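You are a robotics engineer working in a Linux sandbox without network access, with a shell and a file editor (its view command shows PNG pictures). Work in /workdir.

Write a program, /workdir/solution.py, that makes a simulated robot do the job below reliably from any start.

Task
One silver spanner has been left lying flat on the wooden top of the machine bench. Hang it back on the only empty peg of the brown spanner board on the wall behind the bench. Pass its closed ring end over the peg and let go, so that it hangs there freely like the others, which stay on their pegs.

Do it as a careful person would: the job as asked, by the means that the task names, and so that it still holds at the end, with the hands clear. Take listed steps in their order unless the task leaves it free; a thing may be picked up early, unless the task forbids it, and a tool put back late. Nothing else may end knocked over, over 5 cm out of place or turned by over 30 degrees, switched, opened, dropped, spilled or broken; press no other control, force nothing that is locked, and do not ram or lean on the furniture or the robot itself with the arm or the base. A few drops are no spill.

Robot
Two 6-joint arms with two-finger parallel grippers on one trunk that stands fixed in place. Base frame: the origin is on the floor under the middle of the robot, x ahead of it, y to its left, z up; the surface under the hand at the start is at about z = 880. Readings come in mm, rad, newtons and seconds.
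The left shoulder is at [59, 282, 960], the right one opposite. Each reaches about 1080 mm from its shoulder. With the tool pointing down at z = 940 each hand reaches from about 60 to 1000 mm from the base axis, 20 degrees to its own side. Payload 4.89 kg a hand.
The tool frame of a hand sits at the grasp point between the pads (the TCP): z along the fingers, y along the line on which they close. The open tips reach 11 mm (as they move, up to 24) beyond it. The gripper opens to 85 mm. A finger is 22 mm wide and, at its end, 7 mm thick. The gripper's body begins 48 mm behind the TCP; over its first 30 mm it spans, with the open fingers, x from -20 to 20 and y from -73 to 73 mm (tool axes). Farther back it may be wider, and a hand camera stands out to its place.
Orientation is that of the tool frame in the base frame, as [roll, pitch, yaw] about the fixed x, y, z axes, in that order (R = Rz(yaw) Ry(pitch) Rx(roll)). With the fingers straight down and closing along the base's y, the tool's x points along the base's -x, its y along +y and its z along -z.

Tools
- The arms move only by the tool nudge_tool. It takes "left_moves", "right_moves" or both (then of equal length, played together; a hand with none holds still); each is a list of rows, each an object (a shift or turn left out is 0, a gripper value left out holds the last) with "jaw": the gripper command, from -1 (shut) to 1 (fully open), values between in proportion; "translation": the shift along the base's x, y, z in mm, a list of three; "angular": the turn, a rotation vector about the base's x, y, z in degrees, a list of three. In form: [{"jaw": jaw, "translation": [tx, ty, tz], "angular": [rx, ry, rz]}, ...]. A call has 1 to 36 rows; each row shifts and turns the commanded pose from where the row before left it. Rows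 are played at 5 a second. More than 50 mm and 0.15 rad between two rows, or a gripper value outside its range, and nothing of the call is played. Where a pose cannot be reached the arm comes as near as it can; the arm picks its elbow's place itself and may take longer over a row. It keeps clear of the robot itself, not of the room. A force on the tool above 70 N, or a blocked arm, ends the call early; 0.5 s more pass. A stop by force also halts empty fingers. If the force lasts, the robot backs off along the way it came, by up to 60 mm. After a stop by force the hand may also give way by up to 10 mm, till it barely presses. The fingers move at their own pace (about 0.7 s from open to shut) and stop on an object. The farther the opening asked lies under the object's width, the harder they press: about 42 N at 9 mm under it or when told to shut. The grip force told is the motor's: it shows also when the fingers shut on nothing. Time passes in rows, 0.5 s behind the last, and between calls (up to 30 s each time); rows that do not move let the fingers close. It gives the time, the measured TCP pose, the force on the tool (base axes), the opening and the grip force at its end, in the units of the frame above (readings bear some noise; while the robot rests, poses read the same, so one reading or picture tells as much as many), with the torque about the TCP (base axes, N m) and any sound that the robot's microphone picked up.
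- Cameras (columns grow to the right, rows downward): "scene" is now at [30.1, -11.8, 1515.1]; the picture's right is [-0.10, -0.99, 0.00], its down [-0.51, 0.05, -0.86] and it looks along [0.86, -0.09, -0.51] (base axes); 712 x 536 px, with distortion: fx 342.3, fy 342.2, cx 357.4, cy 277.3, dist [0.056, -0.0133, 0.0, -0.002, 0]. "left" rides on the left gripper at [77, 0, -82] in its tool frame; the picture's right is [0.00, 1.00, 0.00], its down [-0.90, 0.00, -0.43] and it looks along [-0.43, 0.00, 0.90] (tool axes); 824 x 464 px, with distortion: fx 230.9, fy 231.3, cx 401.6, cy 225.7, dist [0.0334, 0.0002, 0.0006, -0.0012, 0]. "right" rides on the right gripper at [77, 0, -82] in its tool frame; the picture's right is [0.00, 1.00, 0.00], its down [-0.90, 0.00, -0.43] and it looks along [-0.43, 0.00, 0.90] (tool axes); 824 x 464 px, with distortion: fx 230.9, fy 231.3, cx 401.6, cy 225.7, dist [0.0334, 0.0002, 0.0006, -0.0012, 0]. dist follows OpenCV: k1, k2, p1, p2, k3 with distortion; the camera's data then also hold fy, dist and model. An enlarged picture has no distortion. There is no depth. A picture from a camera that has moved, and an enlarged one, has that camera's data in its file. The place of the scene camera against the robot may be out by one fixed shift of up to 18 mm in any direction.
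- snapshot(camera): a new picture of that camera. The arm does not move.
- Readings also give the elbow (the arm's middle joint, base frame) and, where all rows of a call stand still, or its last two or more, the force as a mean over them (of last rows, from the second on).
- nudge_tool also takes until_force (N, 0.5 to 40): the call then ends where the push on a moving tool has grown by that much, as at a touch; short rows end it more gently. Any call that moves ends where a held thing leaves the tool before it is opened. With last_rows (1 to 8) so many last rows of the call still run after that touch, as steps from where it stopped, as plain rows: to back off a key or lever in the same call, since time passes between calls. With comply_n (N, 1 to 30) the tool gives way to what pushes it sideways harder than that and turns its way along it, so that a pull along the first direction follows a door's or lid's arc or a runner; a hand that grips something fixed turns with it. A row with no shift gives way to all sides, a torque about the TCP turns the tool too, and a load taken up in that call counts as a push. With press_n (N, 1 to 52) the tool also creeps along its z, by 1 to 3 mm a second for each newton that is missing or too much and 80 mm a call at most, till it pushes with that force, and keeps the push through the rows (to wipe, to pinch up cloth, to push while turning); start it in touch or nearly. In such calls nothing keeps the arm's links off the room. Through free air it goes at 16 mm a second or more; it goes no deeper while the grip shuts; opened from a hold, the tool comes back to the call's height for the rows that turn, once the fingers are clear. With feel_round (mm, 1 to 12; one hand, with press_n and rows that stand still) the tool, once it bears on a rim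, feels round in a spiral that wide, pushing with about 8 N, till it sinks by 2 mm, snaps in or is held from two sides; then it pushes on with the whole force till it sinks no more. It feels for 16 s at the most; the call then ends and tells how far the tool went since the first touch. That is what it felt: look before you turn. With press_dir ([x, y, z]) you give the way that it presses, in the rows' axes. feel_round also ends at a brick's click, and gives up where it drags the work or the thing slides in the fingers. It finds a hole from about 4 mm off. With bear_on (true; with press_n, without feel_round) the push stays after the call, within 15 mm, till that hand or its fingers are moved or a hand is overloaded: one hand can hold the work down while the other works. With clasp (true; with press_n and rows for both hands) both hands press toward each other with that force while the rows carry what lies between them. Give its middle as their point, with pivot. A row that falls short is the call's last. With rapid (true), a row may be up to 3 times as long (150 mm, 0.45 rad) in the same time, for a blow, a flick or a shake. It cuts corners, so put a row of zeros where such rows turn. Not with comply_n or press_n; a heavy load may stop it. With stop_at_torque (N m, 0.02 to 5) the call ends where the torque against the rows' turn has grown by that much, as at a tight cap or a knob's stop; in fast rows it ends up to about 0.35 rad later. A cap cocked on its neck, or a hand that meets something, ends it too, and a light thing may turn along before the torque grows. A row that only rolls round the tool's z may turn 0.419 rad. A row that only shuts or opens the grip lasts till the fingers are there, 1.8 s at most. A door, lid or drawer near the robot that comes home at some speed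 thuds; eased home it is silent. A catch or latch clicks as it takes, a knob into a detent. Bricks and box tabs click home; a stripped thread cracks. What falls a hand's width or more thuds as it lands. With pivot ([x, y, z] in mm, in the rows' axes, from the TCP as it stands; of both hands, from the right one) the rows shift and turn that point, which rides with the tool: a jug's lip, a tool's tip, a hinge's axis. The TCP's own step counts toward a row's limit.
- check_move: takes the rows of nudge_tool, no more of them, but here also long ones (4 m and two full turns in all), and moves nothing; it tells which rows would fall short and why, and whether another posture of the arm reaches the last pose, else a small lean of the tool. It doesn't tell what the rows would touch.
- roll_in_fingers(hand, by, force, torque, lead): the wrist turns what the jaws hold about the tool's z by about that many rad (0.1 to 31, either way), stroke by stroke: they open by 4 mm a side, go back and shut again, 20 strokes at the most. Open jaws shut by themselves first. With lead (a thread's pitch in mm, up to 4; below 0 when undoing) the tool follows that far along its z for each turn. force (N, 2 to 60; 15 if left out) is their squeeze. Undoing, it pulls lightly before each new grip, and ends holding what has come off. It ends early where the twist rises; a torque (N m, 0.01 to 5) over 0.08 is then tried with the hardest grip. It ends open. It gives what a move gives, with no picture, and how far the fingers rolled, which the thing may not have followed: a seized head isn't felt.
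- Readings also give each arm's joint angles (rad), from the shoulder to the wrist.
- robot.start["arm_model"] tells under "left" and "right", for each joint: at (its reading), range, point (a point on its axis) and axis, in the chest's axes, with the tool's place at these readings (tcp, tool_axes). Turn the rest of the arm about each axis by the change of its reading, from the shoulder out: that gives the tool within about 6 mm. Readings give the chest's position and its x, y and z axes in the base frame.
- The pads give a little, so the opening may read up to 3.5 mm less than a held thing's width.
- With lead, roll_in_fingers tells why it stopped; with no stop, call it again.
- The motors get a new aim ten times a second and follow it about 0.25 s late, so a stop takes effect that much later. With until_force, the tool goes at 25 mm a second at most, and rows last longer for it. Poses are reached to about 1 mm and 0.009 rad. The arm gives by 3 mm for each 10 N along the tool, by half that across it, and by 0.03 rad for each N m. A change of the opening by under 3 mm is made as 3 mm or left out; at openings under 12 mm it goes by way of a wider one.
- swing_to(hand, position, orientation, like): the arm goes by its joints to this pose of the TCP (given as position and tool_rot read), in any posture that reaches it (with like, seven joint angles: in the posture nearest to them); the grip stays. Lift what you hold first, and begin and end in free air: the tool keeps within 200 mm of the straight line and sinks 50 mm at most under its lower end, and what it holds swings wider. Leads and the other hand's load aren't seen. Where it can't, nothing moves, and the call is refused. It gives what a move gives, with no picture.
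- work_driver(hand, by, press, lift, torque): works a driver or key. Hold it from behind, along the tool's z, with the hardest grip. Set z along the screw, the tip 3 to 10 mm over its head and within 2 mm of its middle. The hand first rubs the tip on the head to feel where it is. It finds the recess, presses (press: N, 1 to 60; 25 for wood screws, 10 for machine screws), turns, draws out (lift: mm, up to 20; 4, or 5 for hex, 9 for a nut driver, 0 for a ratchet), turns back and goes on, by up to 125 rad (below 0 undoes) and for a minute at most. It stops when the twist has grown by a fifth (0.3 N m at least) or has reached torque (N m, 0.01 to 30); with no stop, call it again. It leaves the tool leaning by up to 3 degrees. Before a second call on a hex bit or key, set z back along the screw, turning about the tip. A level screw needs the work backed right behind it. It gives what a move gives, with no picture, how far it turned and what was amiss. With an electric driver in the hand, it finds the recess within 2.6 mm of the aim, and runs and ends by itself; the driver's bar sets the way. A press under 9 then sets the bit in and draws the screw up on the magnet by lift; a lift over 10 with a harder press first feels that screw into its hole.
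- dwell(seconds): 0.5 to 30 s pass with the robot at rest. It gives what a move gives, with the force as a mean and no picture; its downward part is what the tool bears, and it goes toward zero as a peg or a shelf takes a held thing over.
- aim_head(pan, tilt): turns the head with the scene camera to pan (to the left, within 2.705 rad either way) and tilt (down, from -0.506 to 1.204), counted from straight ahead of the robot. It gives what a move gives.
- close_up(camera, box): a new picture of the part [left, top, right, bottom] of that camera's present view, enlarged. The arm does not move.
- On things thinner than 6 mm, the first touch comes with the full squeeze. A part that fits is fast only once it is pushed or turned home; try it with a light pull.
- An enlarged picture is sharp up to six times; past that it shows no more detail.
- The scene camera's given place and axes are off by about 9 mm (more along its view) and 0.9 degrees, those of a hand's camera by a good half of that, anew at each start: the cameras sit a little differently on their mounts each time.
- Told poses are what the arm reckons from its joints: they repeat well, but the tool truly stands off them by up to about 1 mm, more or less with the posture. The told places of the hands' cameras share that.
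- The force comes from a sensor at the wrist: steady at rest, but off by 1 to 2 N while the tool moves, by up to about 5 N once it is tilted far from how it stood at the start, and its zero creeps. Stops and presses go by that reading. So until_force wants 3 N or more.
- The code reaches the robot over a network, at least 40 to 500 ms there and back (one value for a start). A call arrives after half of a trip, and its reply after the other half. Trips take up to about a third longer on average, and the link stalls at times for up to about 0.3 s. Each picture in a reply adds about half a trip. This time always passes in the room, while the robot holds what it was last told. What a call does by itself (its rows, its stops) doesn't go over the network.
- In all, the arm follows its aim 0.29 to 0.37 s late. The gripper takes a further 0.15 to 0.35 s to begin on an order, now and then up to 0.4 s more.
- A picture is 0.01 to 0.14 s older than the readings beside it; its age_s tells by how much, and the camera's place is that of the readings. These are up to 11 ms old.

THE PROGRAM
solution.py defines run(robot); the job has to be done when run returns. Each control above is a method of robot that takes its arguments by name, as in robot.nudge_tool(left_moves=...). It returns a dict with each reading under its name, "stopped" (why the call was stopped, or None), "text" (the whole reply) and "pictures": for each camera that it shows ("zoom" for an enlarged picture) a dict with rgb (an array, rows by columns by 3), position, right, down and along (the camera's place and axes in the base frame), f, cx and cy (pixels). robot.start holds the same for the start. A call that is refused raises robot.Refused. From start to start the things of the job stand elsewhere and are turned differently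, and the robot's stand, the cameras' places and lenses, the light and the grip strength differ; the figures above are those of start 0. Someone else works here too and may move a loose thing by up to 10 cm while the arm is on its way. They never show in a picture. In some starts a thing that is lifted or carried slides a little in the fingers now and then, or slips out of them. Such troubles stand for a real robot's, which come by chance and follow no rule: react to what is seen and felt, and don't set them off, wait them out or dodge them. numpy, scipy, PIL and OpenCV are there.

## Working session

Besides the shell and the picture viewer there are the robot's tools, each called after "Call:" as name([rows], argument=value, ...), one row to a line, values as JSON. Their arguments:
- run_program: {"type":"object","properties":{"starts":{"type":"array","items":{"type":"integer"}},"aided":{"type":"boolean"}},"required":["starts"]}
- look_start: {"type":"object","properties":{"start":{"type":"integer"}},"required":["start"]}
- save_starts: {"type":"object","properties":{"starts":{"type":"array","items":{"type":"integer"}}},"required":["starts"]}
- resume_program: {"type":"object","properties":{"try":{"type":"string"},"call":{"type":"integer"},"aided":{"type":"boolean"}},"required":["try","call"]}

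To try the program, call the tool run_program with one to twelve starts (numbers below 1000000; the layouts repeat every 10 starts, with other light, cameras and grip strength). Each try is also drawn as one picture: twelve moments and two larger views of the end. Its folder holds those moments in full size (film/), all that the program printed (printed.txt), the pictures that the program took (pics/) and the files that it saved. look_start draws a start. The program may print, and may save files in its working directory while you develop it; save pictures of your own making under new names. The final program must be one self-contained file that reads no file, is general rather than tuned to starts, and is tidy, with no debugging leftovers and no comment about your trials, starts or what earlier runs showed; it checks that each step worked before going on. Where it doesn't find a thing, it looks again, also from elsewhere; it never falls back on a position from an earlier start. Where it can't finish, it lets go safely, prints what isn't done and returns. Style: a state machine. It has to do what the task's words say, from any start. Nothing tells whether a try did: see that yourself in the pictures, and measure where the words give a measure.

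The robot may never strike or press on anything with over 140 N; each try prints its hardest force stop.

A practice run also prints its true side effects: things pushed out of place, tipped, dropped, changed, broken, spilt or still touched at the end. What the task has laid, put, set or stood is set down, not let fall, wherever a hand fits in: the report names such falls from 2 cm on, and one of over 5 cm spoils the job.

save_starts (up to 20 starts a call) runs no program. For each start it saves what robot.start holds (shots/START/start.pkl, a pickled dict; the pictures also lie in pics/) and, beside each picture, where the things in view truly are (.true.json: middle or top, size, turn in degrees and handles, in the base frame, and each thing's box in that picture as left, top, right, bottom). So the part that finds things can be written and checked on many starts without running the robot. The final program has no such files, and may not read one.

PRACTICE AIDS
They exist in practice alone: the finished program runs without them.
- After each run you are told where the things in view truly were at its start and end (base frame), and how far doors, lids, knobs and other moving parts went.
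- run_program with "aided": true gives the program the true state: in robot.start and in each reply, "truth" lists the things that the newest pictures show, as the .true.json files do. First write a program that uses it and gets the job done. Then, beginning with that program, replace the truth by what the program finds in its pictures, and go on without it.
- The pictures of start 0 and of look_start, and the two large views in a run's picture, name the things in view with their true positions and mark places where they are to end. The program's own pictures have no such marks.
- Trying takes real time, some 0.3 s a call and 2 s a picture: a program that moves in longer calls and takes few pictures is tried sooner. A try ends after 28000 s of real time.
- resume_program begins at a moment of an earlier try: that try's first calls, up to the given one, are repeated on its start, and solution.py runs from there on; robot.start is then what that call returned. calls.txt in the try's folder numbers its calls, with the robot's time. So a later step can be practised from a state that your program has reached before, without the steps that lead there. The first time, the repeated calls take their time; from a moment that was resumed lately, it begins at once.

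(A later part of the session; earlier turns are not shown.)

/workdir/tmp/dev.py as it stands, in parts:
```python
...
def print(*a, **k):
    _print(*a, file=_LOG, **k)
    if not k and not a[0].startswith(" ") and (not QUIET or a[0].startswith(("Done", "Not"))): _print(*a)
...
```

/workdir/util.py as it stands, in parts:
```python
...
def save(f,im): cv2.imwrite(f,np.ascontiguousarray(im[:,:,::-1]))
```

Call:
run_program(starts=[31750,42861,53972,64083,75194,86205,97316,18427,29538,30649], aided=false)

```text
start 31750: the program ran to its end; ended at 160 s after 59 calls; force stops 0; side effects: none; picture: runs/035_start31750/film.png
truly, at the start (base frame, mm): spanner middle [331.0, -11.0, 883.0], turned 33.0 degrees; seventh spanner peg top [963.0, -65.0, 1547.0], turned -90.0 degrees; arbor press ram middle [490.0, 130.0, 1175.0], slid to 0.0 (shut 0.0, open 78.0); ultrasonic bath lid middle [538.0, -350.0, 1078.0], turned to -0.0 degrees (shut 0.0, open 100.0); arbor press lever middle [612.0, 62.0, 1342.0], turned to 0.0 degrees (shut 0.0, open 124.0); ultrasonic start button middle [432.0, -360.0, 935.0], slid to -0.0 (shut 0.0, open 5.0); ultrasonic timer dial middle [429.0, -295.0, 920.0], turned to -0.0 degrees (shut 0.0, open 60.0); ultrasonic bath switch middle [424.0, -230.0, 919.0], turned to -25.0 degrees (shut -25.0, open 25.0); drill quill middle [510.0, 630.0, 1253.0], slid to -0.0 (shut 0.0, open 70.0); drill guard middle [445.0, 630.0, 1215.0], turned to 0.0 degrees (shut 0.0, open 110.0); cream case bearing middle [598.0, -70.0, 958.0], slid to 0.0 (shut 0.0, open 10.0); drilled mounting plate middle [480.0, 430.0, 886.0], turned 78.0 degrees; crankcase half middle [598.0, -70.0, 917.0], turned 90.0 degrees; greasy bearing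 middle [350.0, -450.0, 885.0], turned 90.0 degrees; shop rag middle [728.0, 392.0, 881.0], its own corners [[827.0, 288.0, 881.0], [833.0, 486.0, 881.0], [634.0, 492.0, 881.0], [628.0, 295.0, 881.0]], 100% lying open
truly, at the end (base frame, mm): spanner middle [961.0, -65.0, 1455.0], turned -87.0 degrees; seventh spanner peg top [963.0, -65.0, 1547.0], turned -90.0 degrees; arbor press ram middle [490.0, 130.0, 1175.0], slid to 0.0 (shut 0.0, open 78.0); ultrasonic bath lid middle [538.0, -350.0, 1078.0], turned to -0.0 degrees (shut 0.0, open 100.0); arbor press lever middle [612.0, 62.0, 1342.0], turned to 0.0 degrees (shut 0.0, open 124.0); ultrasonic start button middle [432.0, -360.0, 935.0], slid to -0.0 (shut 0.0, open 5.0); ultrasonic timer dial middle [429.0, -295.0, 920.0], turned to -0.0 degrees (shut 0.0, open 60.0); ultrasonic bath switch middle [424.0, -230.0, 919.0], turned to -25.0 degrees (shut -25.0, open 25.0); drill quill middle [510.0, 630.0, 1253.0], slid to -0.0 (shut 0.0, open 70.0); drill guard middle [445.0, 630.0, 1215.0], turned to 0.0 degrees (shut 0.0, open 110.0); cream case bearing middle [598.0, -70.0, 958.0], slid to 0.0 (shut 0.0, open 10.0); drilled mounting plate middle [480.0, 430.0, 886.0], turned 78.0 degrees; crankcase half middle [598.0, -70.0, 917.0], turned 90.0 degrees; greasy bearing middle [350.0, -450.0, 885.0], turned 90.0 degrees; shop rag middle [728.0, 392.0, 881.0], its own corners [[827.0, 288.0, 881.0], [833.0, 486.0, 881.0], [634.0, 492.0, 881.0], [628.0, 295.0, 881.0]], 100% lying open
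truly, parts that move: arbor press ram slides from 0 (shut) to 78 (open) mm: 0 at the start, 0 to 0 on the way, 0 at the end; ultrasonic bath lid turns from 0 (shut) to 100 (open) degrees: -0 at the start, -0 to -0 on the way, -0 at the end; arbor press lever turns from 0 (shut) to 124 (open) degrees: 0 at the start, 0 to 0 on the way, 0 at the end; ultrasonic start button slides from 0 (shut) to 5 (open) mm: -0 at the start, -0 to -0 on the way, -0 at the end; ultrasonic timer dial turns from 0 (shut) to 60 (open) degrees: -0 at the start, -0 to -0 on the way, -0 at the end; ultrasonic bath switch turns from -25 (shut) to 25 (open) degrees: -25 at the start, -25 to -25 on the way, -25 at the end; drill quill slides from 0 (shut) to 70 (open) mm: -0 at the start, -0 to -0 on the way, -0 at the end; drill guard turns from 0 (shut) to 110 (open) degrees: 0 at the start, 0 to 0 on the way, 0 at the end
Done: the spanner hangs on its peg.

start 42861: the program ran to its end; ended at 357 s after 126 calls; force stops 0; side effects: none; picture: runs/035_start42861/film.png
truly, at the start (base frame, mm): spanner middle [391.0, -50.0, 883.0], turned 90.0 degrees; seventh spanner peg top [963.0, -115.0, 1547.0], turned -90.0 degrees; ultrasonic bath lid middle [538.0, -400.0, 1078.0], turned to -0.0 degrees (shut 0.0, open 100.0); arbor press ram middle [490.0, 80.0, 1175.0], slid to 0.0 (shut 0.0, open 78.0); drill quill middle [510.0, 580.0, 1253.0], slid to -0.0 (shut 0.0, open 70.0); drill guard middle [445.0, 580.0, 1215.0], turned to 0.0 degrees (shut 0.0, open 110.0); arbor press lever middle [612.0, 12.0, 1342.0], turned to 0.0 degrees (shut 0.0, open 124.0); ultrasonic bath switch middle [424.0, -280.0, 919.0], turned to -25.0 degrees (shut -25.0, open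 25.0); cream case bearing middle [447.0, -120.0, 958.0], slid to 0.0 (shut 0.0, open 10.0); drill feed lever middle [529.0, 495.0, 1475.0], turned to -0.0 degrees (shut 0.0, open 100.0); ultrasonic timer dial middle [429.0, -345.0, 920.0], turned to -0.0 degrees (shut 0.0, open 60.0); ultrasonic start button middle [432.0, -410.0, 935.0], slid to -0.0 (shut 0.0, open 5.0); drilled mounting plate middle [480.0, 380.0, 886.0], turned 78.0 degrees; crankcase half middle [447.0, -120.0, 917.0], turned 90.0 degrees; shop rag middle [728.0, 342.0, 881.0], its own corners [[827.0, 238.0, 881.0], [833.0, 436.0, 881.0], [634.0, 442.0, 881.0], [628.0, 245.0, 881.0]], 100% lying open; greasy bearing middle [350.0, -500.0, 885.0], turned 90.0 degrees
truly, at the end (base frame, mm): spanner middle [962.0, -115.0, 1455.0], turned -91.0 degrees; seventh spanner peg top [963.0, -115.0, 1547.0], turned -90.0 degrees; ultrasonic bath lid middle [538.0, -400.0, 1078.0], turned to -0.0 degrees (shut 0.0, open 100.0); arbor press ram middle [490.0, 80.0, 1175.0], slid to 0.0 (shut 0.0, open 78.0); drill quill middle [510.0, 580.0, 1253.0], slid to -0.0 (shut 0.0, open 70.0); drill guard middle [445.0, 580.0, 1215.0], turned to 0.0 degrees (shut 0.0, open 110.0); arbor press lever middle [612.0, 12.0, 1342.0], turned to 0.0 degrees (shut 0.0, open 124.0); ultrasonic bath switch middle [424.0, -280.0, 919.0], turned to -25.0 degrees (shut -25.0, open 25.0); cream case bearing middle [447.0, -120.0, 958.0], slid to 0.0 (shut 0.0, open 10.0); drill feed lever middle [529.0, 495.0, 1475.0], turned to -0.0 degrees (shut 0.0, open 100.0); ultrasonic timer dial middle [429.0, -345.0, 920.0], turned to -0.0 degrees (shut 0.0, open 60.0); ultrasonic start button middle [432.0, -410.0, 935.0], slid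 to -0.0 (shut 0.0, open 5.0); drilled mounting plate middle [480.0, 380.0, 886.0], turned 78.0 degrees; crankcase half middle [447.0, -120.0, 917.0], turned 90.0 degrees; shop rag middle [728.0, 342.0, 881.0], its own corners [[827.0, 238.0, 881.0], [833.0, 436.0, 881.0], [634.0, 442.0, 881.0], [628.0, 245.0, 881.0]], 100% lying open; greasy bearing middle [350.0, -500.0, 885.0], turned 90.0 degrees
truly, parts that move: ultrasonic bath lid turns from 0 (shut) to 100 (open) degrees: -0 at the start, -0 to -0 on the way, -0 at the end; arbor press ram slides from 0 (shut) to 78 (open) mm: 0 at the start, 0 to 0 on the way, 0 at the end; drill quill slides from 0 (shut) to 70 (open) mm: -0 at the start, -0 to -0 on the way, -0 at the end; drill guard turns from 0 (shut) to 110 (open) degrees: 0 at the start, 0 to 0 on the way, 0 at the end; arbor press lever turns from 0 (shut) to 124 (open) degrees: 0 at the start, 0 to 0 on the way, 0 at the end; ultrasonic bath switch turns from -25 (shut) to 25 (open) degrees: -25 at the start, -25 to -25 on the way, -25 at the end; cream case bearing slides from 0 (shut) to 10 (open) mm: 0 at the start, 0 to 0 on the way, 0 at the end; drill feed lever turns from 0 (shut) to 100 (open) degrees: -0 at the start, -0 to -0 on the way, -0 at the end
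lift: the spanner has dropped out of the fingers
lift: the spanner has dropped out of the fingers
Done: the spanner hangs on its peg.

start 53972: the program ran to its end; ended at 662 s after 219 calls; force stops 0; side effects: none; picture: runs/035_start53972/film.png
truly, at the start (base frame, mm): spanner middle [368.0, -50.0, 883.0], turned 90.0 degrees; seventh spanner peg top [963.0, -115.0, 1547.0], turned -90.0 degrees; ultrasonic bath lid middle [538.0, -400.0, 1078.0], turned to -0.0 degrees (shut 0.0, open 100.0); arbor press ram middle [490.0, 80.0, 1175.0], slid to 0.0 (shut 0.0, open 78.0); drill quill middle [510.0, 580.0, 1253.0], slid to -0.0 (shut 0.0, open 70.0); drill guard middle [445.0, 580.0, 1215.0], turned to 0.0 degrees (shut 0.0, open 110.0); arbor press lever middle [612.0, 12.0, 1342.0], turned to 0.0 degrees (shut 0.0, open 124.0); ultrasonic bath switch middle [424.0, -280.0, 919.0], turned to -25.0 degrees (shut -25.0, open 25.0); ultrasonic timer dial middle [429.0, -345.0, 920.0], turned to -0.0 degrees (shut 0.0, open 60.0); cream case bearing middle [424.0, -120.0, 958.0], slid to 0.0 (shut 0.0, open 10.0); ultrasonic start button middle [432.0, -410.0, 935.0], slid to -0.0 (shut 0.0, open 5.0); drilled mounting plate middle [480.0, 380.0, 886.0], turned 78.0 degrees; crankcase half middle [424.0, -120.0, 917.0], turned 90.0 degrees; shop rag middle [728.0, 342.0, 881.0], its own corners [[827.0, 238.0, 881.0], [833.0, 436.0, 881.0], [634.0, 442.0, 881.0], [628.0, 245.0, 881.0]], 100% lying open; greasy bearing middle [350.0, -500.0, 885.0], turned 90.0 degrees
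truly, at the end (base frame, mm): spanner middle [960.0, -115.0, 1455.0], turned -92.0 degrees; seventh spanner peg top [963.0, -115.0, 1547.0], turned -90.0 degrees; ultrasonic bath lid middle [538.0, -400.0, 1078.0], turned to -0.0 degrees (shut 0.0, open 100.0); arbor press ram middle [490.0, 80.0, 1175.0], slid to 0.0 (shut 0.0, open 78.0); drill quill middle [510.0, 580.0, 1253.0], slid to -0.0 (shut 0.0, open 70.0); drill guard middle [445.0, 580.0, 1215.0], turned to 0.0 degrees (shut 0.0, open 110.0); arbor press lever middle [612.0, 12.0, 1342.0], turned to 0.0 degrees (shut 0.0, open 124.0); ultrasonic bath switch middle [424.0, -280.0, 919.0], turned to -25.0 degrees (shut -25.0, open 25.0); ultrasonic timer dial middle [429.0, -345.0, 920.0], turned to -0.0 degrees (shut 0.0, open 60.0); cream case bearing middle [424.0, -120.0, 958.0], slid to 0.0 (shut 0.0, open 10.0); ultrasonic start button middle [432.0, -410.0, 935.0], slid to -0.0 (shut 0.0, open 5.0); drilled mounting plate middle [480.0, 380.0, 886.0], turned 78.0 degrees; crankcase half middle [424.0, -120.0, 917.0], turned 90.0 degrees; shop rag middle [728.0, 342.0, 881.0], its own corners [[827.0, 238.0, 881.0], [833.0, 436.0, 881.0], [634.0, 442.0, 881.0], [628.0, 245.0, 881.0]], 100% lying open; greasy bearing middle [350.0, -500.0, 885.0], turned 90.0 degrees
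truly, parts that move: ultrasonic bath lid turns from 0 (shut) to 100 (open) degrees: -0 at the start, -0 to -0 on the way, -0 at the end; arbor press ram slides from 0 (shut) to 78 (open) mm: 0 at the start, 0 to 0 on the way, 0 at the end; drill quill slides from 0 (shut) to 70 (open) mm: -0 at the start, -0 to -0 on the way, -0 at the end; drill guard turns from 0 (shut) to 110 (open) degrees: 0 at the start, 0 to 0 on the way, 0 at the end; arbor press lever turns from 0 (shut) to 124 (open) degrees: 0 at the start, 0 to 0 on the way, 0 at the end; ultrasonic bath switch turns from -25 (shut) to 25 (open) degrees: -25 at the start, -25 to -25 on the way, -25 at the end; ultrasonic timer dial turns from 0 (shut) to 60 (open) degrees: -0 at the start, -0 to -0 on the way, -0 at the end; cream case bearing slides from 0 (shut) to 10 (open) mm: 0 at the start, 0 to 0 on the way, 0 at the end
lift: the spanner has dropped out of the fingers
lay_down: the spanner has dropped out of the fingers
lift: the spanner has dropped out of the fingers
lift: the spanner has dropped out of the fingers
lift: the spanner has dropped out of the fingers
Done: the spanner hangs on its peg.

start 64083: the program ran to its end; ended at 255 s after 94 calls; force stops 0; side effects: none; picture: runs/035_start64083/film.png
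truly, at the start (base frame, mm): spanner middle [373.0, 0.0, 883.0], turned 90.0 degrees; seventh spanner peg top [963.0, -65.0, 1547.0], turned -90.0 degrees; arbor press ram middle [490.0, 130.0, 1175.0], slid to 0.0 (shut 0.0, open 78.0); ultrasonic bath lid middle [538.0, -350.0, 1078.0], turned to -0.0 degrees (shut 0.0, open 100.0); arbor press lever middle [612.0, 62.0, 1342.0], turned to 0.0 degrees (shut 0.0, open 124.0); ultrasonic start button middle [432.0, -360.0, 935.0], slid to -0.0 (shut 0.0, open 5.0); ultrasonic timer dial middle [429.0, -295.0, 920.0], turned to -0.0 degrees (shut 0.0, open 60.0); ultrasonic bath switch middle [424.0, -230.0, 919.0], turned to -25.0 degrees (shut -25.0, open 25.0); drill quill middle [510.0, 630.0, 1253.0], slid to -0.0 (shut 0.0, open 70.0); cream case bearing middle [429.0, -70.0, 958.0], slid to 0.0 (shut 0.0, open 10.0); drilled mounting plate middle [480.0, 430.0, 886.0], turned 78.0 degrees; crankcase half middle [429.0, -70.0, 917.0], turned 90.0 degrees; greasy bearing middle [350.0, -450.0, 885.0], turned 90.0 degrees; shop rag middle [728.0, 392.0, 881.0], its own corners [[827.0, 288.0, 881.0], [833.0, 486.0, 881.0], [634.0, 492.0, 881.0], [628.0, 295.0, 881.0]], 100% lying open
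truly, at the end (base frame, mm): spanner middle [962.0, -65.0, 1455.0], turned -80.0 degrees; seventh spanner peg top [963.0, -65.0, 1547.0], turned -90.0 degrees; arbor press ram middle [490.0, 130.0, 1175.0], slid to 0.0 (shut 0.0, open 78.0); ultrasonic bath lid middle [538.0, -350.0, 1078.0], turned to -0.0 degrees (shut 0.0, open 100.0); arbor press lever middle [612.0, 62.0, 1342.0], turned to 0.0 degrees (shut 0.0, open 124.0); ultrasonic start button middle [432.0, -360.0, 935.0], slid to -0.0 (shut 0.0, open 5.0); ultrasonic timer dial middle [429.0, -295.0, 920.0], turned to -0.0 degrees (shut 0.0, open 60.0); ultrasonic bath switch middle [424.0, -230.0, 919.0], turned to -25.0 degrees (shut -25.0, open 25.0); drill quill middle [510.0, 630.0, 1253.0], slid to -0.0 (shut 0.0, open 70.0); cream case bearing middle [429.0, -70.0, 958.0], slid to 0.0 (shut 0.0, open 10.0); drilled mounting plate middle [480.0, 430.0, 886.0], turned 78.0 degrees; crankcase half middle [429.0, -70.0, 917.0], turned 90.0 degrees; greasy bearing middle [350.0, -450.0, 885.0], turned 90.0 degrees; shop rag middle [728.0, 392.0, 881.0], its own corners [[827.0, 288.0, 881.0], [833.0, 486.0, 881.0], [634.0, 492.0, 881.0], [628.0, 295.0, 881.0]], 100% lying open
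truly, parts that move: arbor press ram slides from 0 (shut) to 78 (open) mm: 0 at the start, 0 to 0 on the way, 0 at the end; ultrasonic bath lid turns from 0 (shut) to 100 (open) degrees: -0 at the start, -0 to -0 on the way, -0 at the end; arbor press lever turns from 0 (shut) to 124 (open) degrees: 0 at the start, 0 to 0 on the way, 0 at the end; ultrasonic start button slides from 0 (shut) to 5 (open) mm: -0 at the start, -0 to -0 on the way, -0 at the end; ultrasonic timer dial turns from 0 (shut) to 60 (open) degrees: -0 at the start, -0 to -0 on the way, -0 at the end; ultrasonic bath switch turns from -25 (shut) to 25 (open) degrees: -25 at the start, -25 to -25 on the way, -25 at the end; drill quill slides from 0 (shut) to 70 (open) mm: -0 at the start, -0 to -0 on the way, -0 at the end; cream case bearing slides from 0 (shut) to 10 (open) mm: 0 at the start, 0 to 0 on the way, 0 at the end
lift: the spanner has dropped out of the fingers
Done: the spanner hangs on its peg.

start 75194: the program ran to its end; ended at 200 s after 84 calls; force stops 0; side effects: none; picture: runs/035_start75194/film.png
truly, at the start (base frame, mm): spanner middle [389.0, -50.0, 883.0], turned 90.0 degrees; seventh spanner peg top [963.0, -115.0, 1547.0], turned -90.0 degrees; ultrasonic bath lid middle [538.0, -400.0, 1078.0], turned to -0.0 degrees (shut 0.0, open 100.0); arbor press ram middle [490.0, 80.0, 1175.0], slid to 0.0 (shut 0.0, open 78.0); drill quill middle [510.0, 580.0, 1253.0], slid to -0.0 (shut 0.0, open 70.0); drill guard middle [445.0, 580.0, 1215.0], turned to 0.0 degrees (shut 0.0, open 110.0); arbor press lever middle [612.0, 12.0, 1342.0], turned to 0.0 degrees (shut 0.0, open 124.0); ultrasonic bath switch middle [424.0, -280.0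, 919.0], turned to -25.0 degrees (shut -25.0, open 25.0); cream case bearing middle [445.0, -120.0, 958.0], slid to 0.0 (shut 0.0, open 10.0); ultrasonic timer dial middle [429.0, -345.0, 920.0], turned to -0.0 degrees (shut 0.0, open 60.0); ultrasonic start button middle [432.0, -410.0, 935.0], slid to -0.0 (shut 0.0, open 5.0); drilled mounting plate middle [480.0, 380.0, 886.0], turned 78.0 degrees; crankcase half middle [445.0, -120.0, 917.0], turned 90.0 degrees; shop rag middle [728.0, 342.0, 881.0], its own corners [[827.0, 238.0, 881.0], [833.0, 436.0, 881.0], [634.0, 442.0, 881.0], [628.0, 245.0, 881.0]], 100% lying open; greasy bearing middle [350.0, -500.0, 885.0], turned 90.0 degrees
truly, at the end (base frame, mm): spanner middle [961.0, -115.0, 1455.0], turned -88.0 degrees; seventh spanner peg top [963.0, -115.0, 1547.0], turned -90.0 degrees; ultrasonic bath lid middle [538.0, -400.0, 1078.0], turned to -0.0 degrees (shut 0.0, open 100.0); arbor press ram middle [490.0, 80.0, 1175.0], slid to 0.0 (shut 0.0, open 78.0); drill quill middle [510.0, 580.0, 1253.0], slid to -0.0 (shut 0.0, open 70.0); drill guard middle [445.0, 580.0, 1215.0], turned to 0.0 degrees (shut 0.0, open 110.0); arbor press lever middle [612.0, 12.0, 1342.0], turned to 0.0 degrees (shut 0.0, open 124.0); ultrasonic bath switch middle [424.0, -280.0, 919.0], turned to -25.0 degrees (shut -25.0, open 25.0); cream case bearing middle [445.0, -120.0, 958.0], slid to 0.0 (shut 0.0, open 10.0); ultrasonic timer dial middle [429.0, -345.0, 920.0], turned to -0.0 degrees (shut 0.0, open 60.0); ultrasonic start button middle [432.0, -410.0, 935.0], slid to -0.0 (shut 0.0, open 5.0); drilled mounting plate middle [480.0, 380.0, 886.0], turned 78.0 degrees; crankcase half middle [445.0, -120.0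, 917.0], turned 90.0 degrees; shop rag middle [728.0, 342.0, 881.0], its own corners [[827.0, 238.0, 881.0], [833.0, 436.0, 881.0], [634.0, 442.0, 881.0], [628.0, 245.0, 881.0]], 100% lying open; greasy bearing middle [350.0, -500.0, 885.0], turned 90.0 degrees
truly, parts that move: ultrasonic bath lid turns from 0 (shut) to 100 (open) degrees: -0 at the start, -0 to -0 on the way, -0 at the end; arbor press ram slides from 0 (shut) to 78 (open) mm: 0 at the start, 0 to 0 on the way, 0 at the end; drill quill slides from 0 (shut) to 70 (open) mm: -0 at the start, -0 to -0 on the way, -0 at the end; drill guard turns from 0 (shut) to 110 (open) degrees: 0 at the start, 0 to 0 on the way, 0 at the end; arbor press lever turns from 0 (shut) to 124 (open) degrees: 0 at the start, 0 to 0 on the way, 0 at the end; ultrasonic bath switch turns from -25 (shut) to 25 (open) degrees: -25 at the start, -25 to -25 on the way, -25 at the end; cream case bearing slides from 0 (shut) to 10 (open) mm: 0 at the start, 0 to 0 on the way, 0 at the end; ultrasonic timer dial turns from 0 (shut) to 60 (open) degrees: -0 at the start, -0 to -0 on the way, -0 at the end
thread: the spanner has moved in the fingers
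thread: the spanner has moved in the fingers
Done: the spanner hangs on its peg.

start 86205: the program ran to its end; ended at 185 s after 66 calls; force stops 0; side effects: none; picture: runs/035_start86205/film.png
truly, at the start (base frame, mm): spanner middle [732.0, -378.0, 883.0], turned 45.0 degrees; seventh spanner peg top [953.0, -692.0, 1547.0], turned -135.0 degrees; arbor press ram middle [757.0, -219.0, 1175.0], slid to 0.0 (shut 0.0, open 78.0); arbor press lever middle [795.0, -354.0, 1342.0], turned to 0.0 degrees (shut 0.0, open 124.0); ultrasonic bath switch middle [456.0, -427.0, 919.0], turned to -25.0 degrees (shut -25.0, open 25.0); ultrasonic bath lid middle [451.0, -592.0, 1078.0], turned to -0.0 degrees (shut 0.0, open 100.0); ultrasonic timer dial middle [413.0, -477.0, 920.0], turned to -0.0 degrees (shut 0.0, open 60.0); cream case bearing middle [722.0, -467.0, 958.0], slid to 0.0 (shut 0.0, open 10.0); ultrasonic start button middle [369.0, -524.0, 935.0], slid to -0.0 (shut 0.0, open 5.0); crankcase half middle [722.0, -467.0, 917.0], turned 45.0 degrees
truly, at the end (base frame, mm): spanner middle [950.0, -688.0, 1455.0], turned -129.0 degrees; seventh spanner peg top [953.0, -692.0, 1547.0], turned -135.0 degrees; arbor press ram middle [757.0, -219.0, 1175.0], slid to 0.0 (shut 0.0, open 78.0); arbor press lever middle [795.0, -354.0, 1342.0], turned to 0.0 degrees (shut 0.0, open 124.0); ultrasonic bath switch middle [456.0, -427.0, 919.0], turned to -25.0 degrees (shut -25.0, open 25.0); ultrasonic bath lid middle [451.0, -592.0, 1078.0], turned to -0.0 degrees (shut 0.0, open 100.0); ultrasonic timer dial middle [413.0, -477.0, 920.0], turned to -0.0 degrees (shut 0.0, open 60.0); cream case bearing middle [722.0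, -467.0, 958.0], slid to 0.0 (shut 0.0, open 10.0); ultrasonic start button middle [369.0, -524.0, 935.0], slid to -0.0 (shut 0.0, open 5.0); crankcase half middle [722.0, -467.0, 917.0], turned 45.0 degrees
truly, parts that move: arbor press ram slides from 0 (shut) to 78 (open) mm: 0 at the start, 0 to 0 on the way, 0 at the end; arbor press lever turns from 0 (shut) to 124 (open) degrees: 0 at the start, 0 to 0 on the way, 0 at the end; ultrasonic bath switch turns from -25 (shut) to 25 (open) degrees: -25 at the start, -25 to -25 on the way, -25 at the end; ultrasonic bath lid turns from 0 (shut) to 100 (open) degrees: -0 at the start, -0 to -0 on the way, -0 at the end; ultrasonic timer dial turns from 0 (shut) to 60 (open) degrees: -0 at the start, -0 to -0 on the way, -0 at the end; cream case bearing slides from 0 (shut) to 10 (open) mm: 0 at the start, 0 to 0 on the way, 0 at the end; ultrasonic start button slides from 0 (shut) to 5 (open) mm: -0 at the start, -0 to -0 on the way, -0 at the end; bearings drawer slides from 0 (shut) to 336 (open) mm: 0 at the start, 0 to 0 on the way, 0 at the end
Done: the spanner hangs on its peg.

start 97316: the program ran to its end; ended at 140 s after 54 calls; force stops 0; side effects: none; picture: runs/035_start97316/film.png
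truly, at the start (base frame, mm): spanner middle [366.0, -62.0, 883.0], turned -74.0 degrees; seventh spanner peg top [963.0, -115.0, 1547.0], turned -90.0 degrees; ultrasonic bath lid middle [538.0, -400.0, 1078.0], turned to -0.0 degrees (shut 0.0, open 100.0); arbor press ram middle [490.0, 80.0, 1175.0], slid to 0.0 (shut 0.0, open 78.0); drill quill middle [510.0, 580.0, 1253.0], slid to -0.0 (shut 0.0, open 70.0); drill guard middle [445.0, 580.0, 1215.0], turned to 0.0 degrees (shut 0.0, open 110.0); arbor press lever middle [612.0, 12.0, 1342.0], turned to 0.0 degrees (shut 0.0, open 124.0); cream case bearing middle [557.0, -120.0, 958.0], slid to 0.0 (shut 0.0, open 10.0); ultrasonic bath switch middle [424.0, -280.0, 919.0], turned to -25.0 degrees (shut -25.0, open 25.0); ultrasonic timer dial middle [429.0, -345.0, 920.0], turned to -0.0 degrees (shut 0.0, open 60.0); ultrasonic start button middle [432.0, -410.0, 935.0], slid to -0.0 (shut 0.0, open 5.0); drilled mounting plate middle [480.0, 380.0, 886.0], turned 78.0 degrees; crankcase half middle [557.0, -120.0, 917.0], turned 90.0 degrees; shop rag middle [728.0, 342.0, 881.0], its own corners [[827.0, 238.0, 881.0], [833.0, 436.0, 881.0], [634.0, 442.0, 881.0], [628.0, 245.0, 881.0]], 100% lying open; greasy bearing middle [350.0, -500.0, 885.0], turned 90.0 degrees
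truly, at the end (base frame, mm): spanner middle [961.0, -116.0, 1455.0], turned -85.0 degrees; seventh spanner peg top [963.0, -115.0, 1547.0], turned -90.0 degrees; ultrasonic bath lid middle [538.0, -400.0, 1078.0], turned to -0.0 degrees (shut 0.0, open 100.0); arbor press ram middle [490.0, 80.0, 1175.0], slid to 0.0 (shut 0.0, open 78.0); drill quill middle [510.0, 580.0, 1253.0], slid to -0.0 (shut 0.0, open 70.0); drill guard middle [445.0, 580.0, 1215.0], turned to 0.0 degrees (shut 0.0, open 110.0); arbor press lever middle [612.0, 12.0, 1342.0], turned to 0.0 degrees (shut 0.0, open 124.0); cream case bearing middle [557.0, -120.0, 958.0], slid to 0.0 (shut 0.0, open 10.0); ultrasonic bath switch middle [424.0, -280.0, 919.0], turned to -25.0 degrees (shut -25.0, open 25.0); ultrasonic timer dial middle [429.0, -345.0, 920.0], turned to -0.0 degrees (shut 0.0, open 60.0); ultrasonic start button middle [432.0, -410.0, 935.0], slid to -0.0 (shut 0.0, open 5.0); drilled mounting plate middle [480.0, 380.0, 886.0], turned 78.0 degrees; crankcase half middle [557.0, -120.0, 917.0], turned 90.0 degrees; shop rag middle [728.0, 342.0, 881.0], its own corners [[827.0, 238.0, 881.0], [833.0, 436.0, 881.0], [634.0, 442.0, 881.0], [628.0, 245.0, 881.0]], 100% lying open; greasy bearing middle [350.0, -500.0, 885.0], turned 90.0 degrees
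truly, parts that move: ultrasonic bath lid turns from 0 (shut) to 100 (open) degrees: -0 at the start, -0 to -0 on the way, -0 at the end; arbor press ram slides from 0 (shut) to 78 (open) mm: 0 at the start, 0 to 0 on the way, 0 at the end; drill quill slides from 0 (shut) to 70 (open) mm: -0 at the start, -0 to -0 on the way, -0 at the end; drill guard turns from 0 (shut) to 110 (open) degrees: 0 at the start, 0 to 0 on the way, 0 at the end; arbor press lever turns from 0 (shut) to 124 (open) degrees: 0 at the start, 0 to 0 on the way, 0 at the end; cream case bearing slides from 0 (shut) to 10 (open) mm: 0 at the start, 0 to 0 on the way, 0 at the end; ultrasonic bath switch turns from -25 (shut) to 25 (open) degrees: -25 at the start, -25 to -25 on the way, -25 at the end; ultrasonic timer dial turns from 0 (shut) to 60 (open) degrees: -0 at the start, -0 to -0 on the way, -0 at the end
Done: the spanner hangs on its peg.

start 18427: the program ran to its end; ended at 151 s after 57 calls; force stops 0; side effects: none; picture: runs/035_start18427/film.png
truly, at the start (base frame, mm): spanner middle [365.0, -50.0, 883.0], turned 90.0 degrees; seventh spanner peg top [963.0, -115.0, 1547.0], turned -90.0 degrees; ultrasonic bath lid middle [538.0, -400.0, 1078.0], turned to -0.0 degrees (shut 0.0, open 100.0); arbor press ram middle [490.0, 80.0, 1175.0], slid to 0.0 (shut 0.0, open 78.0); drill quill middle [510.0, 580.0, 1253.0], slid to -0.0 (shut 0.0, open 70.0); drill guard middle [445.0, 580.0, 1215.0], turned to 0.0 degrees (shut 0.0, open 110.0); arbor press lever middle [612.0, 12.0, 1342.0], turned to 0.0 degrees (shut 0.0, open 124.0); ultrasonic bath switch middle [424.0, -280.0, 919.0], turned to -25.0 degrees (shut -25.0, open 25.0);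 drill feed lever middle [529.0, 495.0, 1475.0], turned to -0.0 degrees (shut 0.0, open 100.0); ultrasonic timer dial middle [429.0, -345.0, 920.0], turned to 0.0 degrees (shut 0.0, open 60.0); cream case bearing middle [421.0, -120.0, 958.0], slid to 0.0 (shut 0.0, open 10.0); ultrasonic start button middle [432.0, -410.0, 935.0], slid to -0.0 (shut 0.0, open 5.0); drilled mounting plate middle [480.0, 380.0, 886.0], turned 78.0 degrees; crankcase half middle [421.0, -120.0, 917.0], turned 90.0 degrees; shop rag middle [728.0, 342.0, 881.0], its own corners [[827.0, 238.0, 881.0], [833.0, 436.0, 881.0], [634.0, 442.0, 881.0], [628.0, 245.0, 881.0]], 100% lying open; greasy bearing middle [350.0, -500.0, 885.0], turned 90.0 degrees
truly, at the end (base frame, mm): spanner middle [960.0, -114.0, 1455.0], turned -88.0 degrees; seventh spanner peg top [963.0, -115.0, 1547.0], turned -90.0 degrees; ultrasonic bath lid middle [538.0, -400.0, 1078.0], turned to -0.0 degrees (shut 0.0, open 100.0); arbor press ram middle [490.0, 80.0, 1175.0], slid to 0.0 (shut 0.0, open 78.0); drill quill middle [510.0, 580.0, 1253.0], slid to -0.0 (shut 0.0, open 70.0); drill guard middle [445.0, 580.0, 1215.0], turned to 0.0 degrees (shut 0.0, open 110.0); arbor press lever middle [612.0, 12.0, 1342.0], turned to 0.0 degrees (shut 0.0, open 124.0); ultrasonic bath switch middle [424.0, -280.0, 919.0], turned to -25.0 degrees (shut -25.0, open 25.0); drill feed lever middle [529.0, 495.0, 1475.0], turned to -0.0 degrees (shut 0.0, open 100.0); ultrasonic timer dial middle [429.0, -345.0, 920.0], turned to 0.0 degrees (shut 0.0, open 60.0); cream case bearing middle [421.0, -120.0, 958.0], slid to 0.0 (shut 0.0, open 10.0); ultrasonic start button middle [432.0, -410.0, 935.0], slid to -0.0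 (shut 0.0, open 5.0); drilled mounting plate middle [480.0, 380.0, 886.0], turned 78.0 degrees; crankcase half middle [421.0, -120.0, 917.0], turned 90.0 degrees; shop rag middle [728.0, 342.0, 881.0], its own corners [[827.0, 238.0, 881.0], [833.0, 436.0, 881.0], [634.0, 442.0, 881.0], [628.0, 245.0, 881.0]], 100% lying open; greasy bearing middle [350.0, -500.0, 885.0], turned 90.0 degrees
truly, parts that move: ultrasonic bath lid turns from 0 (shut) to 100 (open) degrees: -0 at the start, -0 to -0 on the way, -0 at the end; arbor press ram slides from 0 (shut) to 78 (open) mm: 0 at the start, 0 to 0 on the way, 0 at the end; drill quill slides from 0 (shut) to 70 (open) mm: -0 at the start, -0 to -0 on the way, -0 at the end; drill guard turns from 0 (shut) to 110 (open) degrees: 0 at the start, 0 to 0 on the way, 0 at the end; arbor press lever turns from 0 (shut) to 124 (open) degrees: 0 at the start, 0 to 0 on the way, 0 at the end; ultrasonic bath switch turns from -25 (shut) to 25 (open) degrees: -25 at the start, -25 to -25 on the way, -25 at the end; drill feed lever turns from 0 (shut) to 100 (open) degrees: -0 at the start, -0 to -0 on the way, -0 at the end; ultrasonic timer dial turns from 0 (shut) to 60 (open) degrees: 0 at the start, 0 to 0 on the way, 0 at the end
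Done: the spanner hangs on its peg.

start 29538: the program ran to its end; ended at 206 s after 67 calls; force stops 0; side effects: none; picture: runs/035_start29538/film.png
truly, at the start (base frame, mm): spanner middle [493.0, -50.0, 883.0], turned 90.0 degrees; seventh spanner peg top [963.0, -115.0, 1547.0], turned -90.0 degrees; ultrasonic bath lid middle [538.0, -400.0, 1078.0], turned to -0.0 degrees (shut 0.0, open 100.0); arbor press ram middle [490.0, 80.0, 1175.0], slid to 0.0 (shut 0.0, open 78.0); drill quill middle [510.0, 580.0, 1253.0], slid to -0.0 (shut 0.0, open 70.0); drill guard middle [445.0, 580.0, 1215.0], turned to 0.0 degrees (shut 0.0, open 110.0); arbor press lever middle [612.0, 12.0, 1342.0], turned to 0.0 degrees (shut 0.0, open 124.0); cream case bearing middle [549.0, -120.0, 958.0], slid to 0.0 (shut 0.0, open 10.0); ultrasonic bath switch middle [424.0, -280.0, 919.0], turned to -25.0 degrees (shut -25.0, open 25.0); drill feed lever middle [529.0, 495.0, 1475.0], turned to -0.0 degrees (shut 0.0, open 100.0); ultrasonic timer dial middle [429.0, -345.0, 920.0], turned to 0.0 degrees (shut 0.0, open 60.0); ultrasonic start button middle [432.0, -410.0, 935.0], slid to -0.0 (shut 0.0, open 5.0); drilled mounting plate middle [480.0, 380.0, 886.0], turned 78.0 degrees; crankcase half middle [549.0, -120.0, 917.0], turned 90.0 degrees; shop rag middle [728.0, 342.0, 881.0], its own corners [[827.0, 238.0, 881.0], [833.0, 436.0, 881.0], [634.0, 442.0, 881.0], [628.0, 245.0, 881.0]], 100% lying open; greasy bearing middle [350.0, -500.0, 885.0], turned 90.0 degrees
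truly, at the end (base frame, mm): spanner middle [960.0, -115.0, 1455.0], turned -88.0 degrees; seventh spanner peg top [963.0, -115.0, 1547.0], turned -90.0 degrees; ultrasonic bath lid middle [538.0, -400.0, 1078.0], turned to -0.0 degrees (shut 0.0, open 100.0); arbor press ram middle [490.0, 80.0, 1175.0], slid to 0.0 (shut 0.0, open 78.0); drill quill middle [510.0, 580.0, 1253.0], slid to -0.0 (shut 0.0, open 70.0); drill guard middle [445.0, 580.0, 1215.0], turned to 0.0 degrees (shut 0.0, open 110.0); arbor press lever middle [612.0, 12.0, 1342.0], turned to 0.0 degrees (shut 0.0, open 124.0); cream case bearing middle [549.0, -120.0, 958.0], slid to 0.0 (shut 0.0, open 10.0); ultrasonic bath switch middle [424.0, -280.0, 919.0], turned to -25.0 degrees (shut -25.0, open 25.0); drill feed lever middle [529.0, 495.0, 1475.0], turned to -0.0 degrees (shut 0.0, open 100.0); ultrasonic timer dial middle [429.0, -345.0, 920.0], turned to 0.0 degrees (shut 0.0, open 60.0); ultrasonic start button middle [432.0, -410.0, 935.0], slid to -0.0 (shut 0.0, open 5.0); drilled mounting plate middle [480.0, 380.0, 886.0], turned 78.0 degrees; crankcase half middle [549.0, -120.0, 917.0], turned 90.0 degrees; shop rag middle [728.0, 342.0, 881.0], its own corners [[827.0, 238.0, 881.0], [833.0, 436.0, 881.0], [634.0, 442.0, 881.0], [628.0, 245.0, 881.0]], 100% lying open; greasy bearing middle [350.0, -500.0, 885.0], turned 90.0 degrees
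truly, parts that move: ultrasonic bath lid turns from 0 (shut) to 100 (open) degrees: -0 at the start, -0 to -0 on the way, -0 at the end; arbor press ram slides from 0 (shut) to 78 (open) mm: 0 at the start, 0 to 0 on the way, 0 at the end; drill quill slides from 0 (shut) to 70 (open) mm: -0 at the start, -0 to -0 on the way, -0 at the end; drill guard turns from 0 (shut) to 110 (open) degrees: 0 at the start, 0 to 0 on the way, 0 at the end; arbor press lever turns from 0 (shut) to 124 (open) degrees: 0 at the start, 0 to 0 on the way, 0 at the end; cream case bearing slides from 0 (shut) to 10 (open) mm: 0 at the start, 0 to 0 on the way, 0 at the end; ultrasonic bath switch turns from -25 (shut) to 25 (open) degrees: -25 at the start, -25 to -25 on the way, -25 at the end; drill feed lever turns from 0 (shut) to 100 (open) degrees: -0 at the start, -0 to -0 on the way, -0 at the end
Done: the spanner hangs on its peg.

start 30649: the program ran to its end; ended at 159 s after 57 calls; force stops 0; side effects: none; picture: runs/035_start30649/film.png
truly, at the start (base frame, mm): spanner middle [397.0, -63.0, 883.0], turned 76.0 degrees; seventh spanner peg top [963.0, -115.0, 1547.0], turned -90.0 degrees; ultrasonic bath lid middle [538.0, -400.0, 1078.0], turned to -0.0 degrees (shut 0.0, open 100.0); arbor press ram middle [490.0, 80.0, 1175.0], slid to 0.0 (shut 0.0, open 78.0); drill quill middle [510.0, 580.0, 1253.0], slid to -0.0 (shut 0.0, open 70.0); drill guard middle [445.0, 580.0, 1215.0], turned to 0.0 degrees (shut 0.0, open 110.0); arbor press lever middle [612.0, 12.0, 1342.0], turned to 0.0 degrees (shut 0.0, open 124.0); ultrasonic bath switch middle [424.0, -280.0, 919.0], turned to -25.0 degrees (shut -25.0, open 25.0); drill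 feed lever middle [529.0, 495.0, 1475.0], turned to -0.0 degrees (shut 0.0, open 100.0); ultrasonic timer dial middle [429.0, -345.0, 920.0], turned to 0.0 degrees (shut 0.0, open 60.0); cream case bearing middle [598.0, -120.0, 958.0], slid to 0.0 (shut 0.0, open 10.0); ultrasonic start button middle [432.0, -410.0, 935.0], slid to -0.0 (shut 0.0, open 5.0); drilled mounting plate middle [480.0, 380.0, 886.0], turned 78.0 degrees; crankcase half middle [598.0, -120.0, 917.0], turned 90.0 degrees; shop rag middle [728.0, 342.0, 881.0], its own corners [[827.0, 238.0, 881.0], [833.0, 436.0, 881.0], [634.0, 442.0, 881.0], [628.0, 245.0, 881.0]], 100% lying open; greasy bearing middle [350.0, -500.0, 885.0], turned 90.0 degrees
truly, at the end (base frame, mm): spanner middle [961.0, -115.0, 1455.0], turned -87.0 degrees; seventh spanner peg top [963.0, -115.0, 1547.0], turned -90.0 degrees; ultrasonic bath lid middle [538.0, -400.0, 1078.0], turned to -0.0 degrees (shut 0.0, open 100.0); arbor press ram middle [490.0, 80.0, 1175.0], slid to 0.0 (shut 0.0, open 78.0); drill quill middle [510.0, 580.0, 1253.0], slid to -0.0 (shut 0.0, open 70.0); drill guard middle [445.0, 580.0, 1215.0], turned to 0.0 degrees (shut 0.0, open 110.0); arbor press lever middle [612.0, 12.0, 1342.0], turned to 0.0 degrees (shut 0.0, open 124.0); ultrasonic bath switch middle [424.0, -280.0, 919.0], turned to -25.0 degrees (shut -25.0, open 25.0); drill feed lever middle [529.0, 495.0, 1475.0], turned to -0.0 degrees (shut 0.0, open 100.0); ultrasonic timer dial middle [429.0, -345.0, 920.0], turned to 0.0 degrees (shut 0.0, open 60.0); cream case bearing middle [598.0, -120.0, 958.0], slid to 0.0 (shut 0.0, open 10.0); ultrasonic start button middle [432.0, -410.0, 935.0], slid to -0.0 (shut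 0.0, open 5.0); drilled mounting plate middle [480.0, 380.0, 886.0], turned 78.0 degrees; crankcase half middle [598.0, -120.0, 917.0], turned 90.0 degrees; shop rag middle [728.0, 342.0, 881.0], its own corners [[827.0, 238.0, 881.0], [833.0, 436.0, 881.0], [634.0, 442.0, 881.0], [628.0, 245.0, 881.0]], 100% lying open; greasy bearing middle [350.0, -500.0, 885.0], turned 90.0 degrees
truly, parts that move: ultrasonic bath lid turns from 0 (shut) to 100 (open) degrees: -0 at the start, -0 to -0 on the way, -0 at the end; arbor press ram slides from 0 (shut) to 78 (open) mm: 0 at the start, 0 to 0 on the way, 0 at the end; drill quill slides from 0 (shut) to 70 (open) mm: -0 at the start, -0 to -0 on the way, -0 at the end; drill guard turns from 0 (shut) to 110 (open) degrees: 0 at the start, 0 to 0 on the way, 0 at the end; arbor press lever turns from 0 (shut) to 124 (open) degrees: 0 at the start, 0 to 0 on the way, 0 at the end; ultrasonic bath switch turns from -25 (shut) to 25 (open) degrees: -25 at the start, -25 to -25 on the way, -25 at the end; drill feed lever turns from 0 (shut) to 100 (open) degrees: -0 at the start, -0 to -0 on the way, -0 at the end; ultrasonic timer dial turns from 0 (shut) to 60 (open) degrees: 0 at the start, 0 to 0 on the way, 0 at the end
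Done: the spanner hangs on its peg.
```

```bash
cd /workdir; md5sum solution.py; ls runs | grep '^035'; ls runs/035_start31750 runs/035_start31750/film; wc -l solution.py
```

```text
ce8d172c3cc73c9b15383280cde4018c  solution.py
035_start18427
035_start29538
035_start30649
035_start31750
035_start42861
035_start53972
035_start64083
035_start75194
035_start86205
035_start97316
runs/035_start31750:
calls.txt
film
film.png
pics
printed.txt
solution.py

runs/035_start31750/film:
00_0s.png
01_11s.png
02_22s.png
03_43s.png
04_56s.png
05_68s.png
06_85s.png
07_97s.png
08_112s.png
09_127s.png
10_146s.png
11_160s.png
1430 solution.py
```

```bash
cd /workdir; python3 - <<'E'
from PIL import Image, ImageDraw
import glob
ns=[31750,42861,53972,64083,75194,86205,97316,18427,29538,30649]
im=Image.open('runs/035_start31750/film.png'); print(im.size)
im=Image.open(glob.glob('runs/035_start31750/film/11_*')[0]); print(im.size)
E
for n in 31750 42861 53972 64083 75194 86205 97316 18427 29538 30649; do md5sum runs/035_start$n/solution.py; tail -n 2 runs/035_start$n/printed.txt; done
```

```text
(1280, 1000)
(640, 400)
ce8d172c3cc73c9b15383280cde4018c  runs/035_start31750/solution.py
Done: the spanner hangs on its peg.
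ce8d172c3cc73c9b15383280cde4018c  runs/035_start42861/solution.py
lift: the spanner has dropped out of the fingers
Done: the spanner hangs on its peg.
ce8d172c3cc73c9b15383280cde4018c  runs/035_start53972/solution.py
lift: the spanner has dropped out of the fingers
Done: the spanner hangs on its peg.
ce8d172c3cc73c9b15383280cde4018c  runs/035_start64083/solution.py
lift: the spanner has dropped out of the fingers
Done: the spanner hangs on its peg.
ce8d172c3cc73c9b15383280cde4018c  runs/035_start75194/solution.py
thread: the spanner has moved in the fingers
Done: the spanner hangs on its peg.
ce8d172c3cc73c9b15383280cde4018c  runs/035_start86205/solution.py
Done: the spanner hangs on its peg.
ce8d172c3cc73c9b15383280cde4018c  runs/035_start97316/solution.py
Done: the spanner hangs on its peg.
ce8d172c3cc73c9b15383280cde4018c  runs/035_start18427/solution.py
Done: the spanner hangs on its peg.
ce8d172c3cc73c9b15383280cde4018c  runs/035_start29538/solution.py
Done: the spanner hangs on its peg.
ce8d172c3cc73c9b15383280cde4018c  runs/035_start30649/solution.py
Done: the spanner hangs on its peg.
```

View /workdir/runs/035_start53972/film.png

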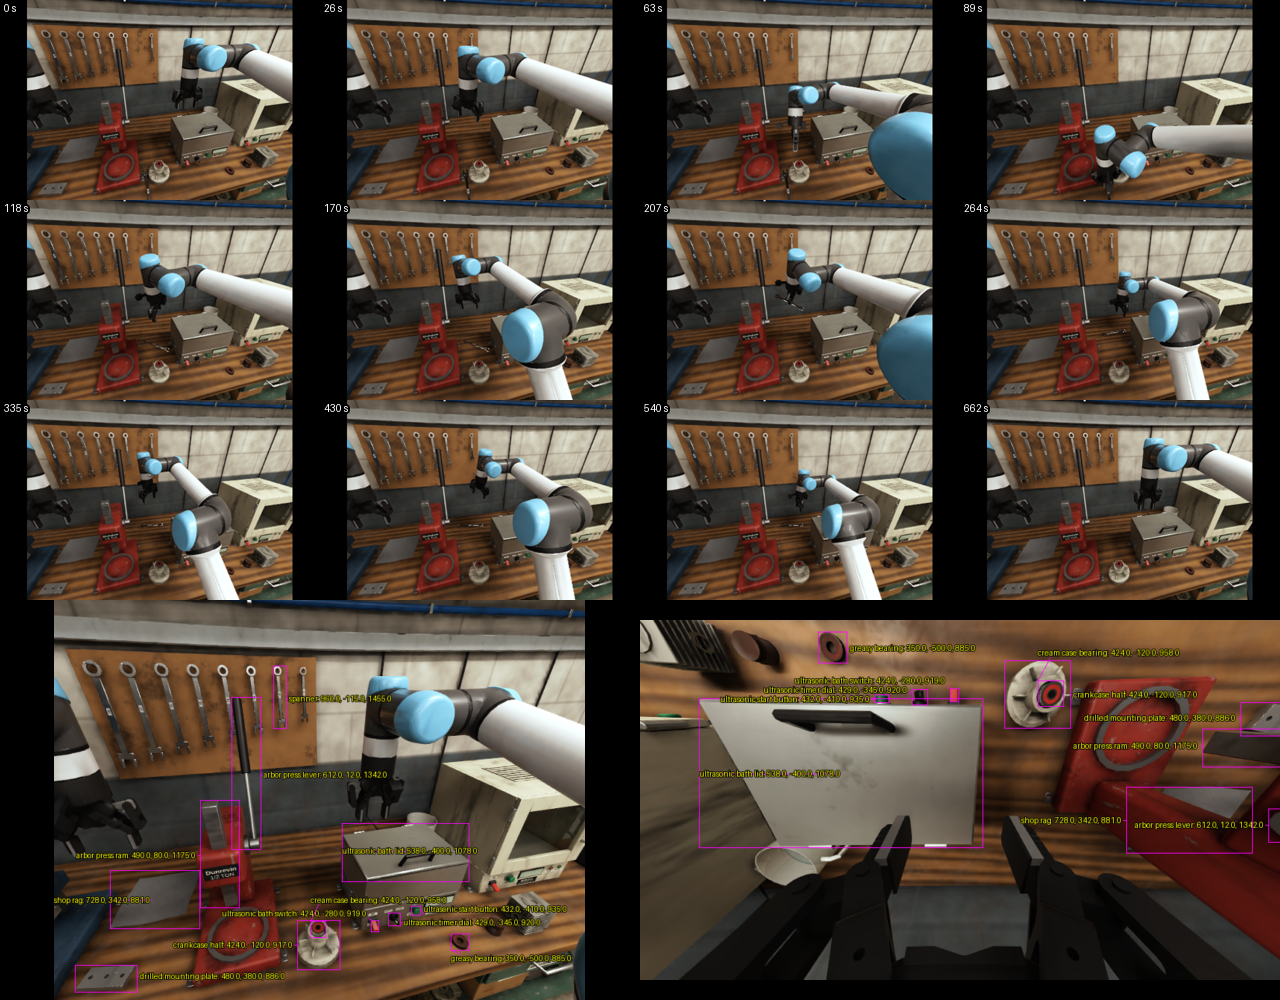

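```bash
cd /workdir; python3 - <<'E'
from PIL import Image, ImageDraw
import glob
ns=[31750,42861,53972,64083,75194,86205,97316,18427,29538,30649]
W,H=540,400
M=Image.new('RGB',(W*4,H*3))
for i,n in enumerate(ns):
    im=Image.open(sorted(glob.glob(f'runs/035_start{n}/film/11_*'))[0]).convert('RGB').crop((50,0,590,400))
    ImageDraw.Draw(im).text((5,385),str(n),fill=(255,255,0))
    M.paste(im,((i%4)*W,(i//4)*H))
M.save('tmp/final_montage_035.png')
E
```

```text
(no output)
```

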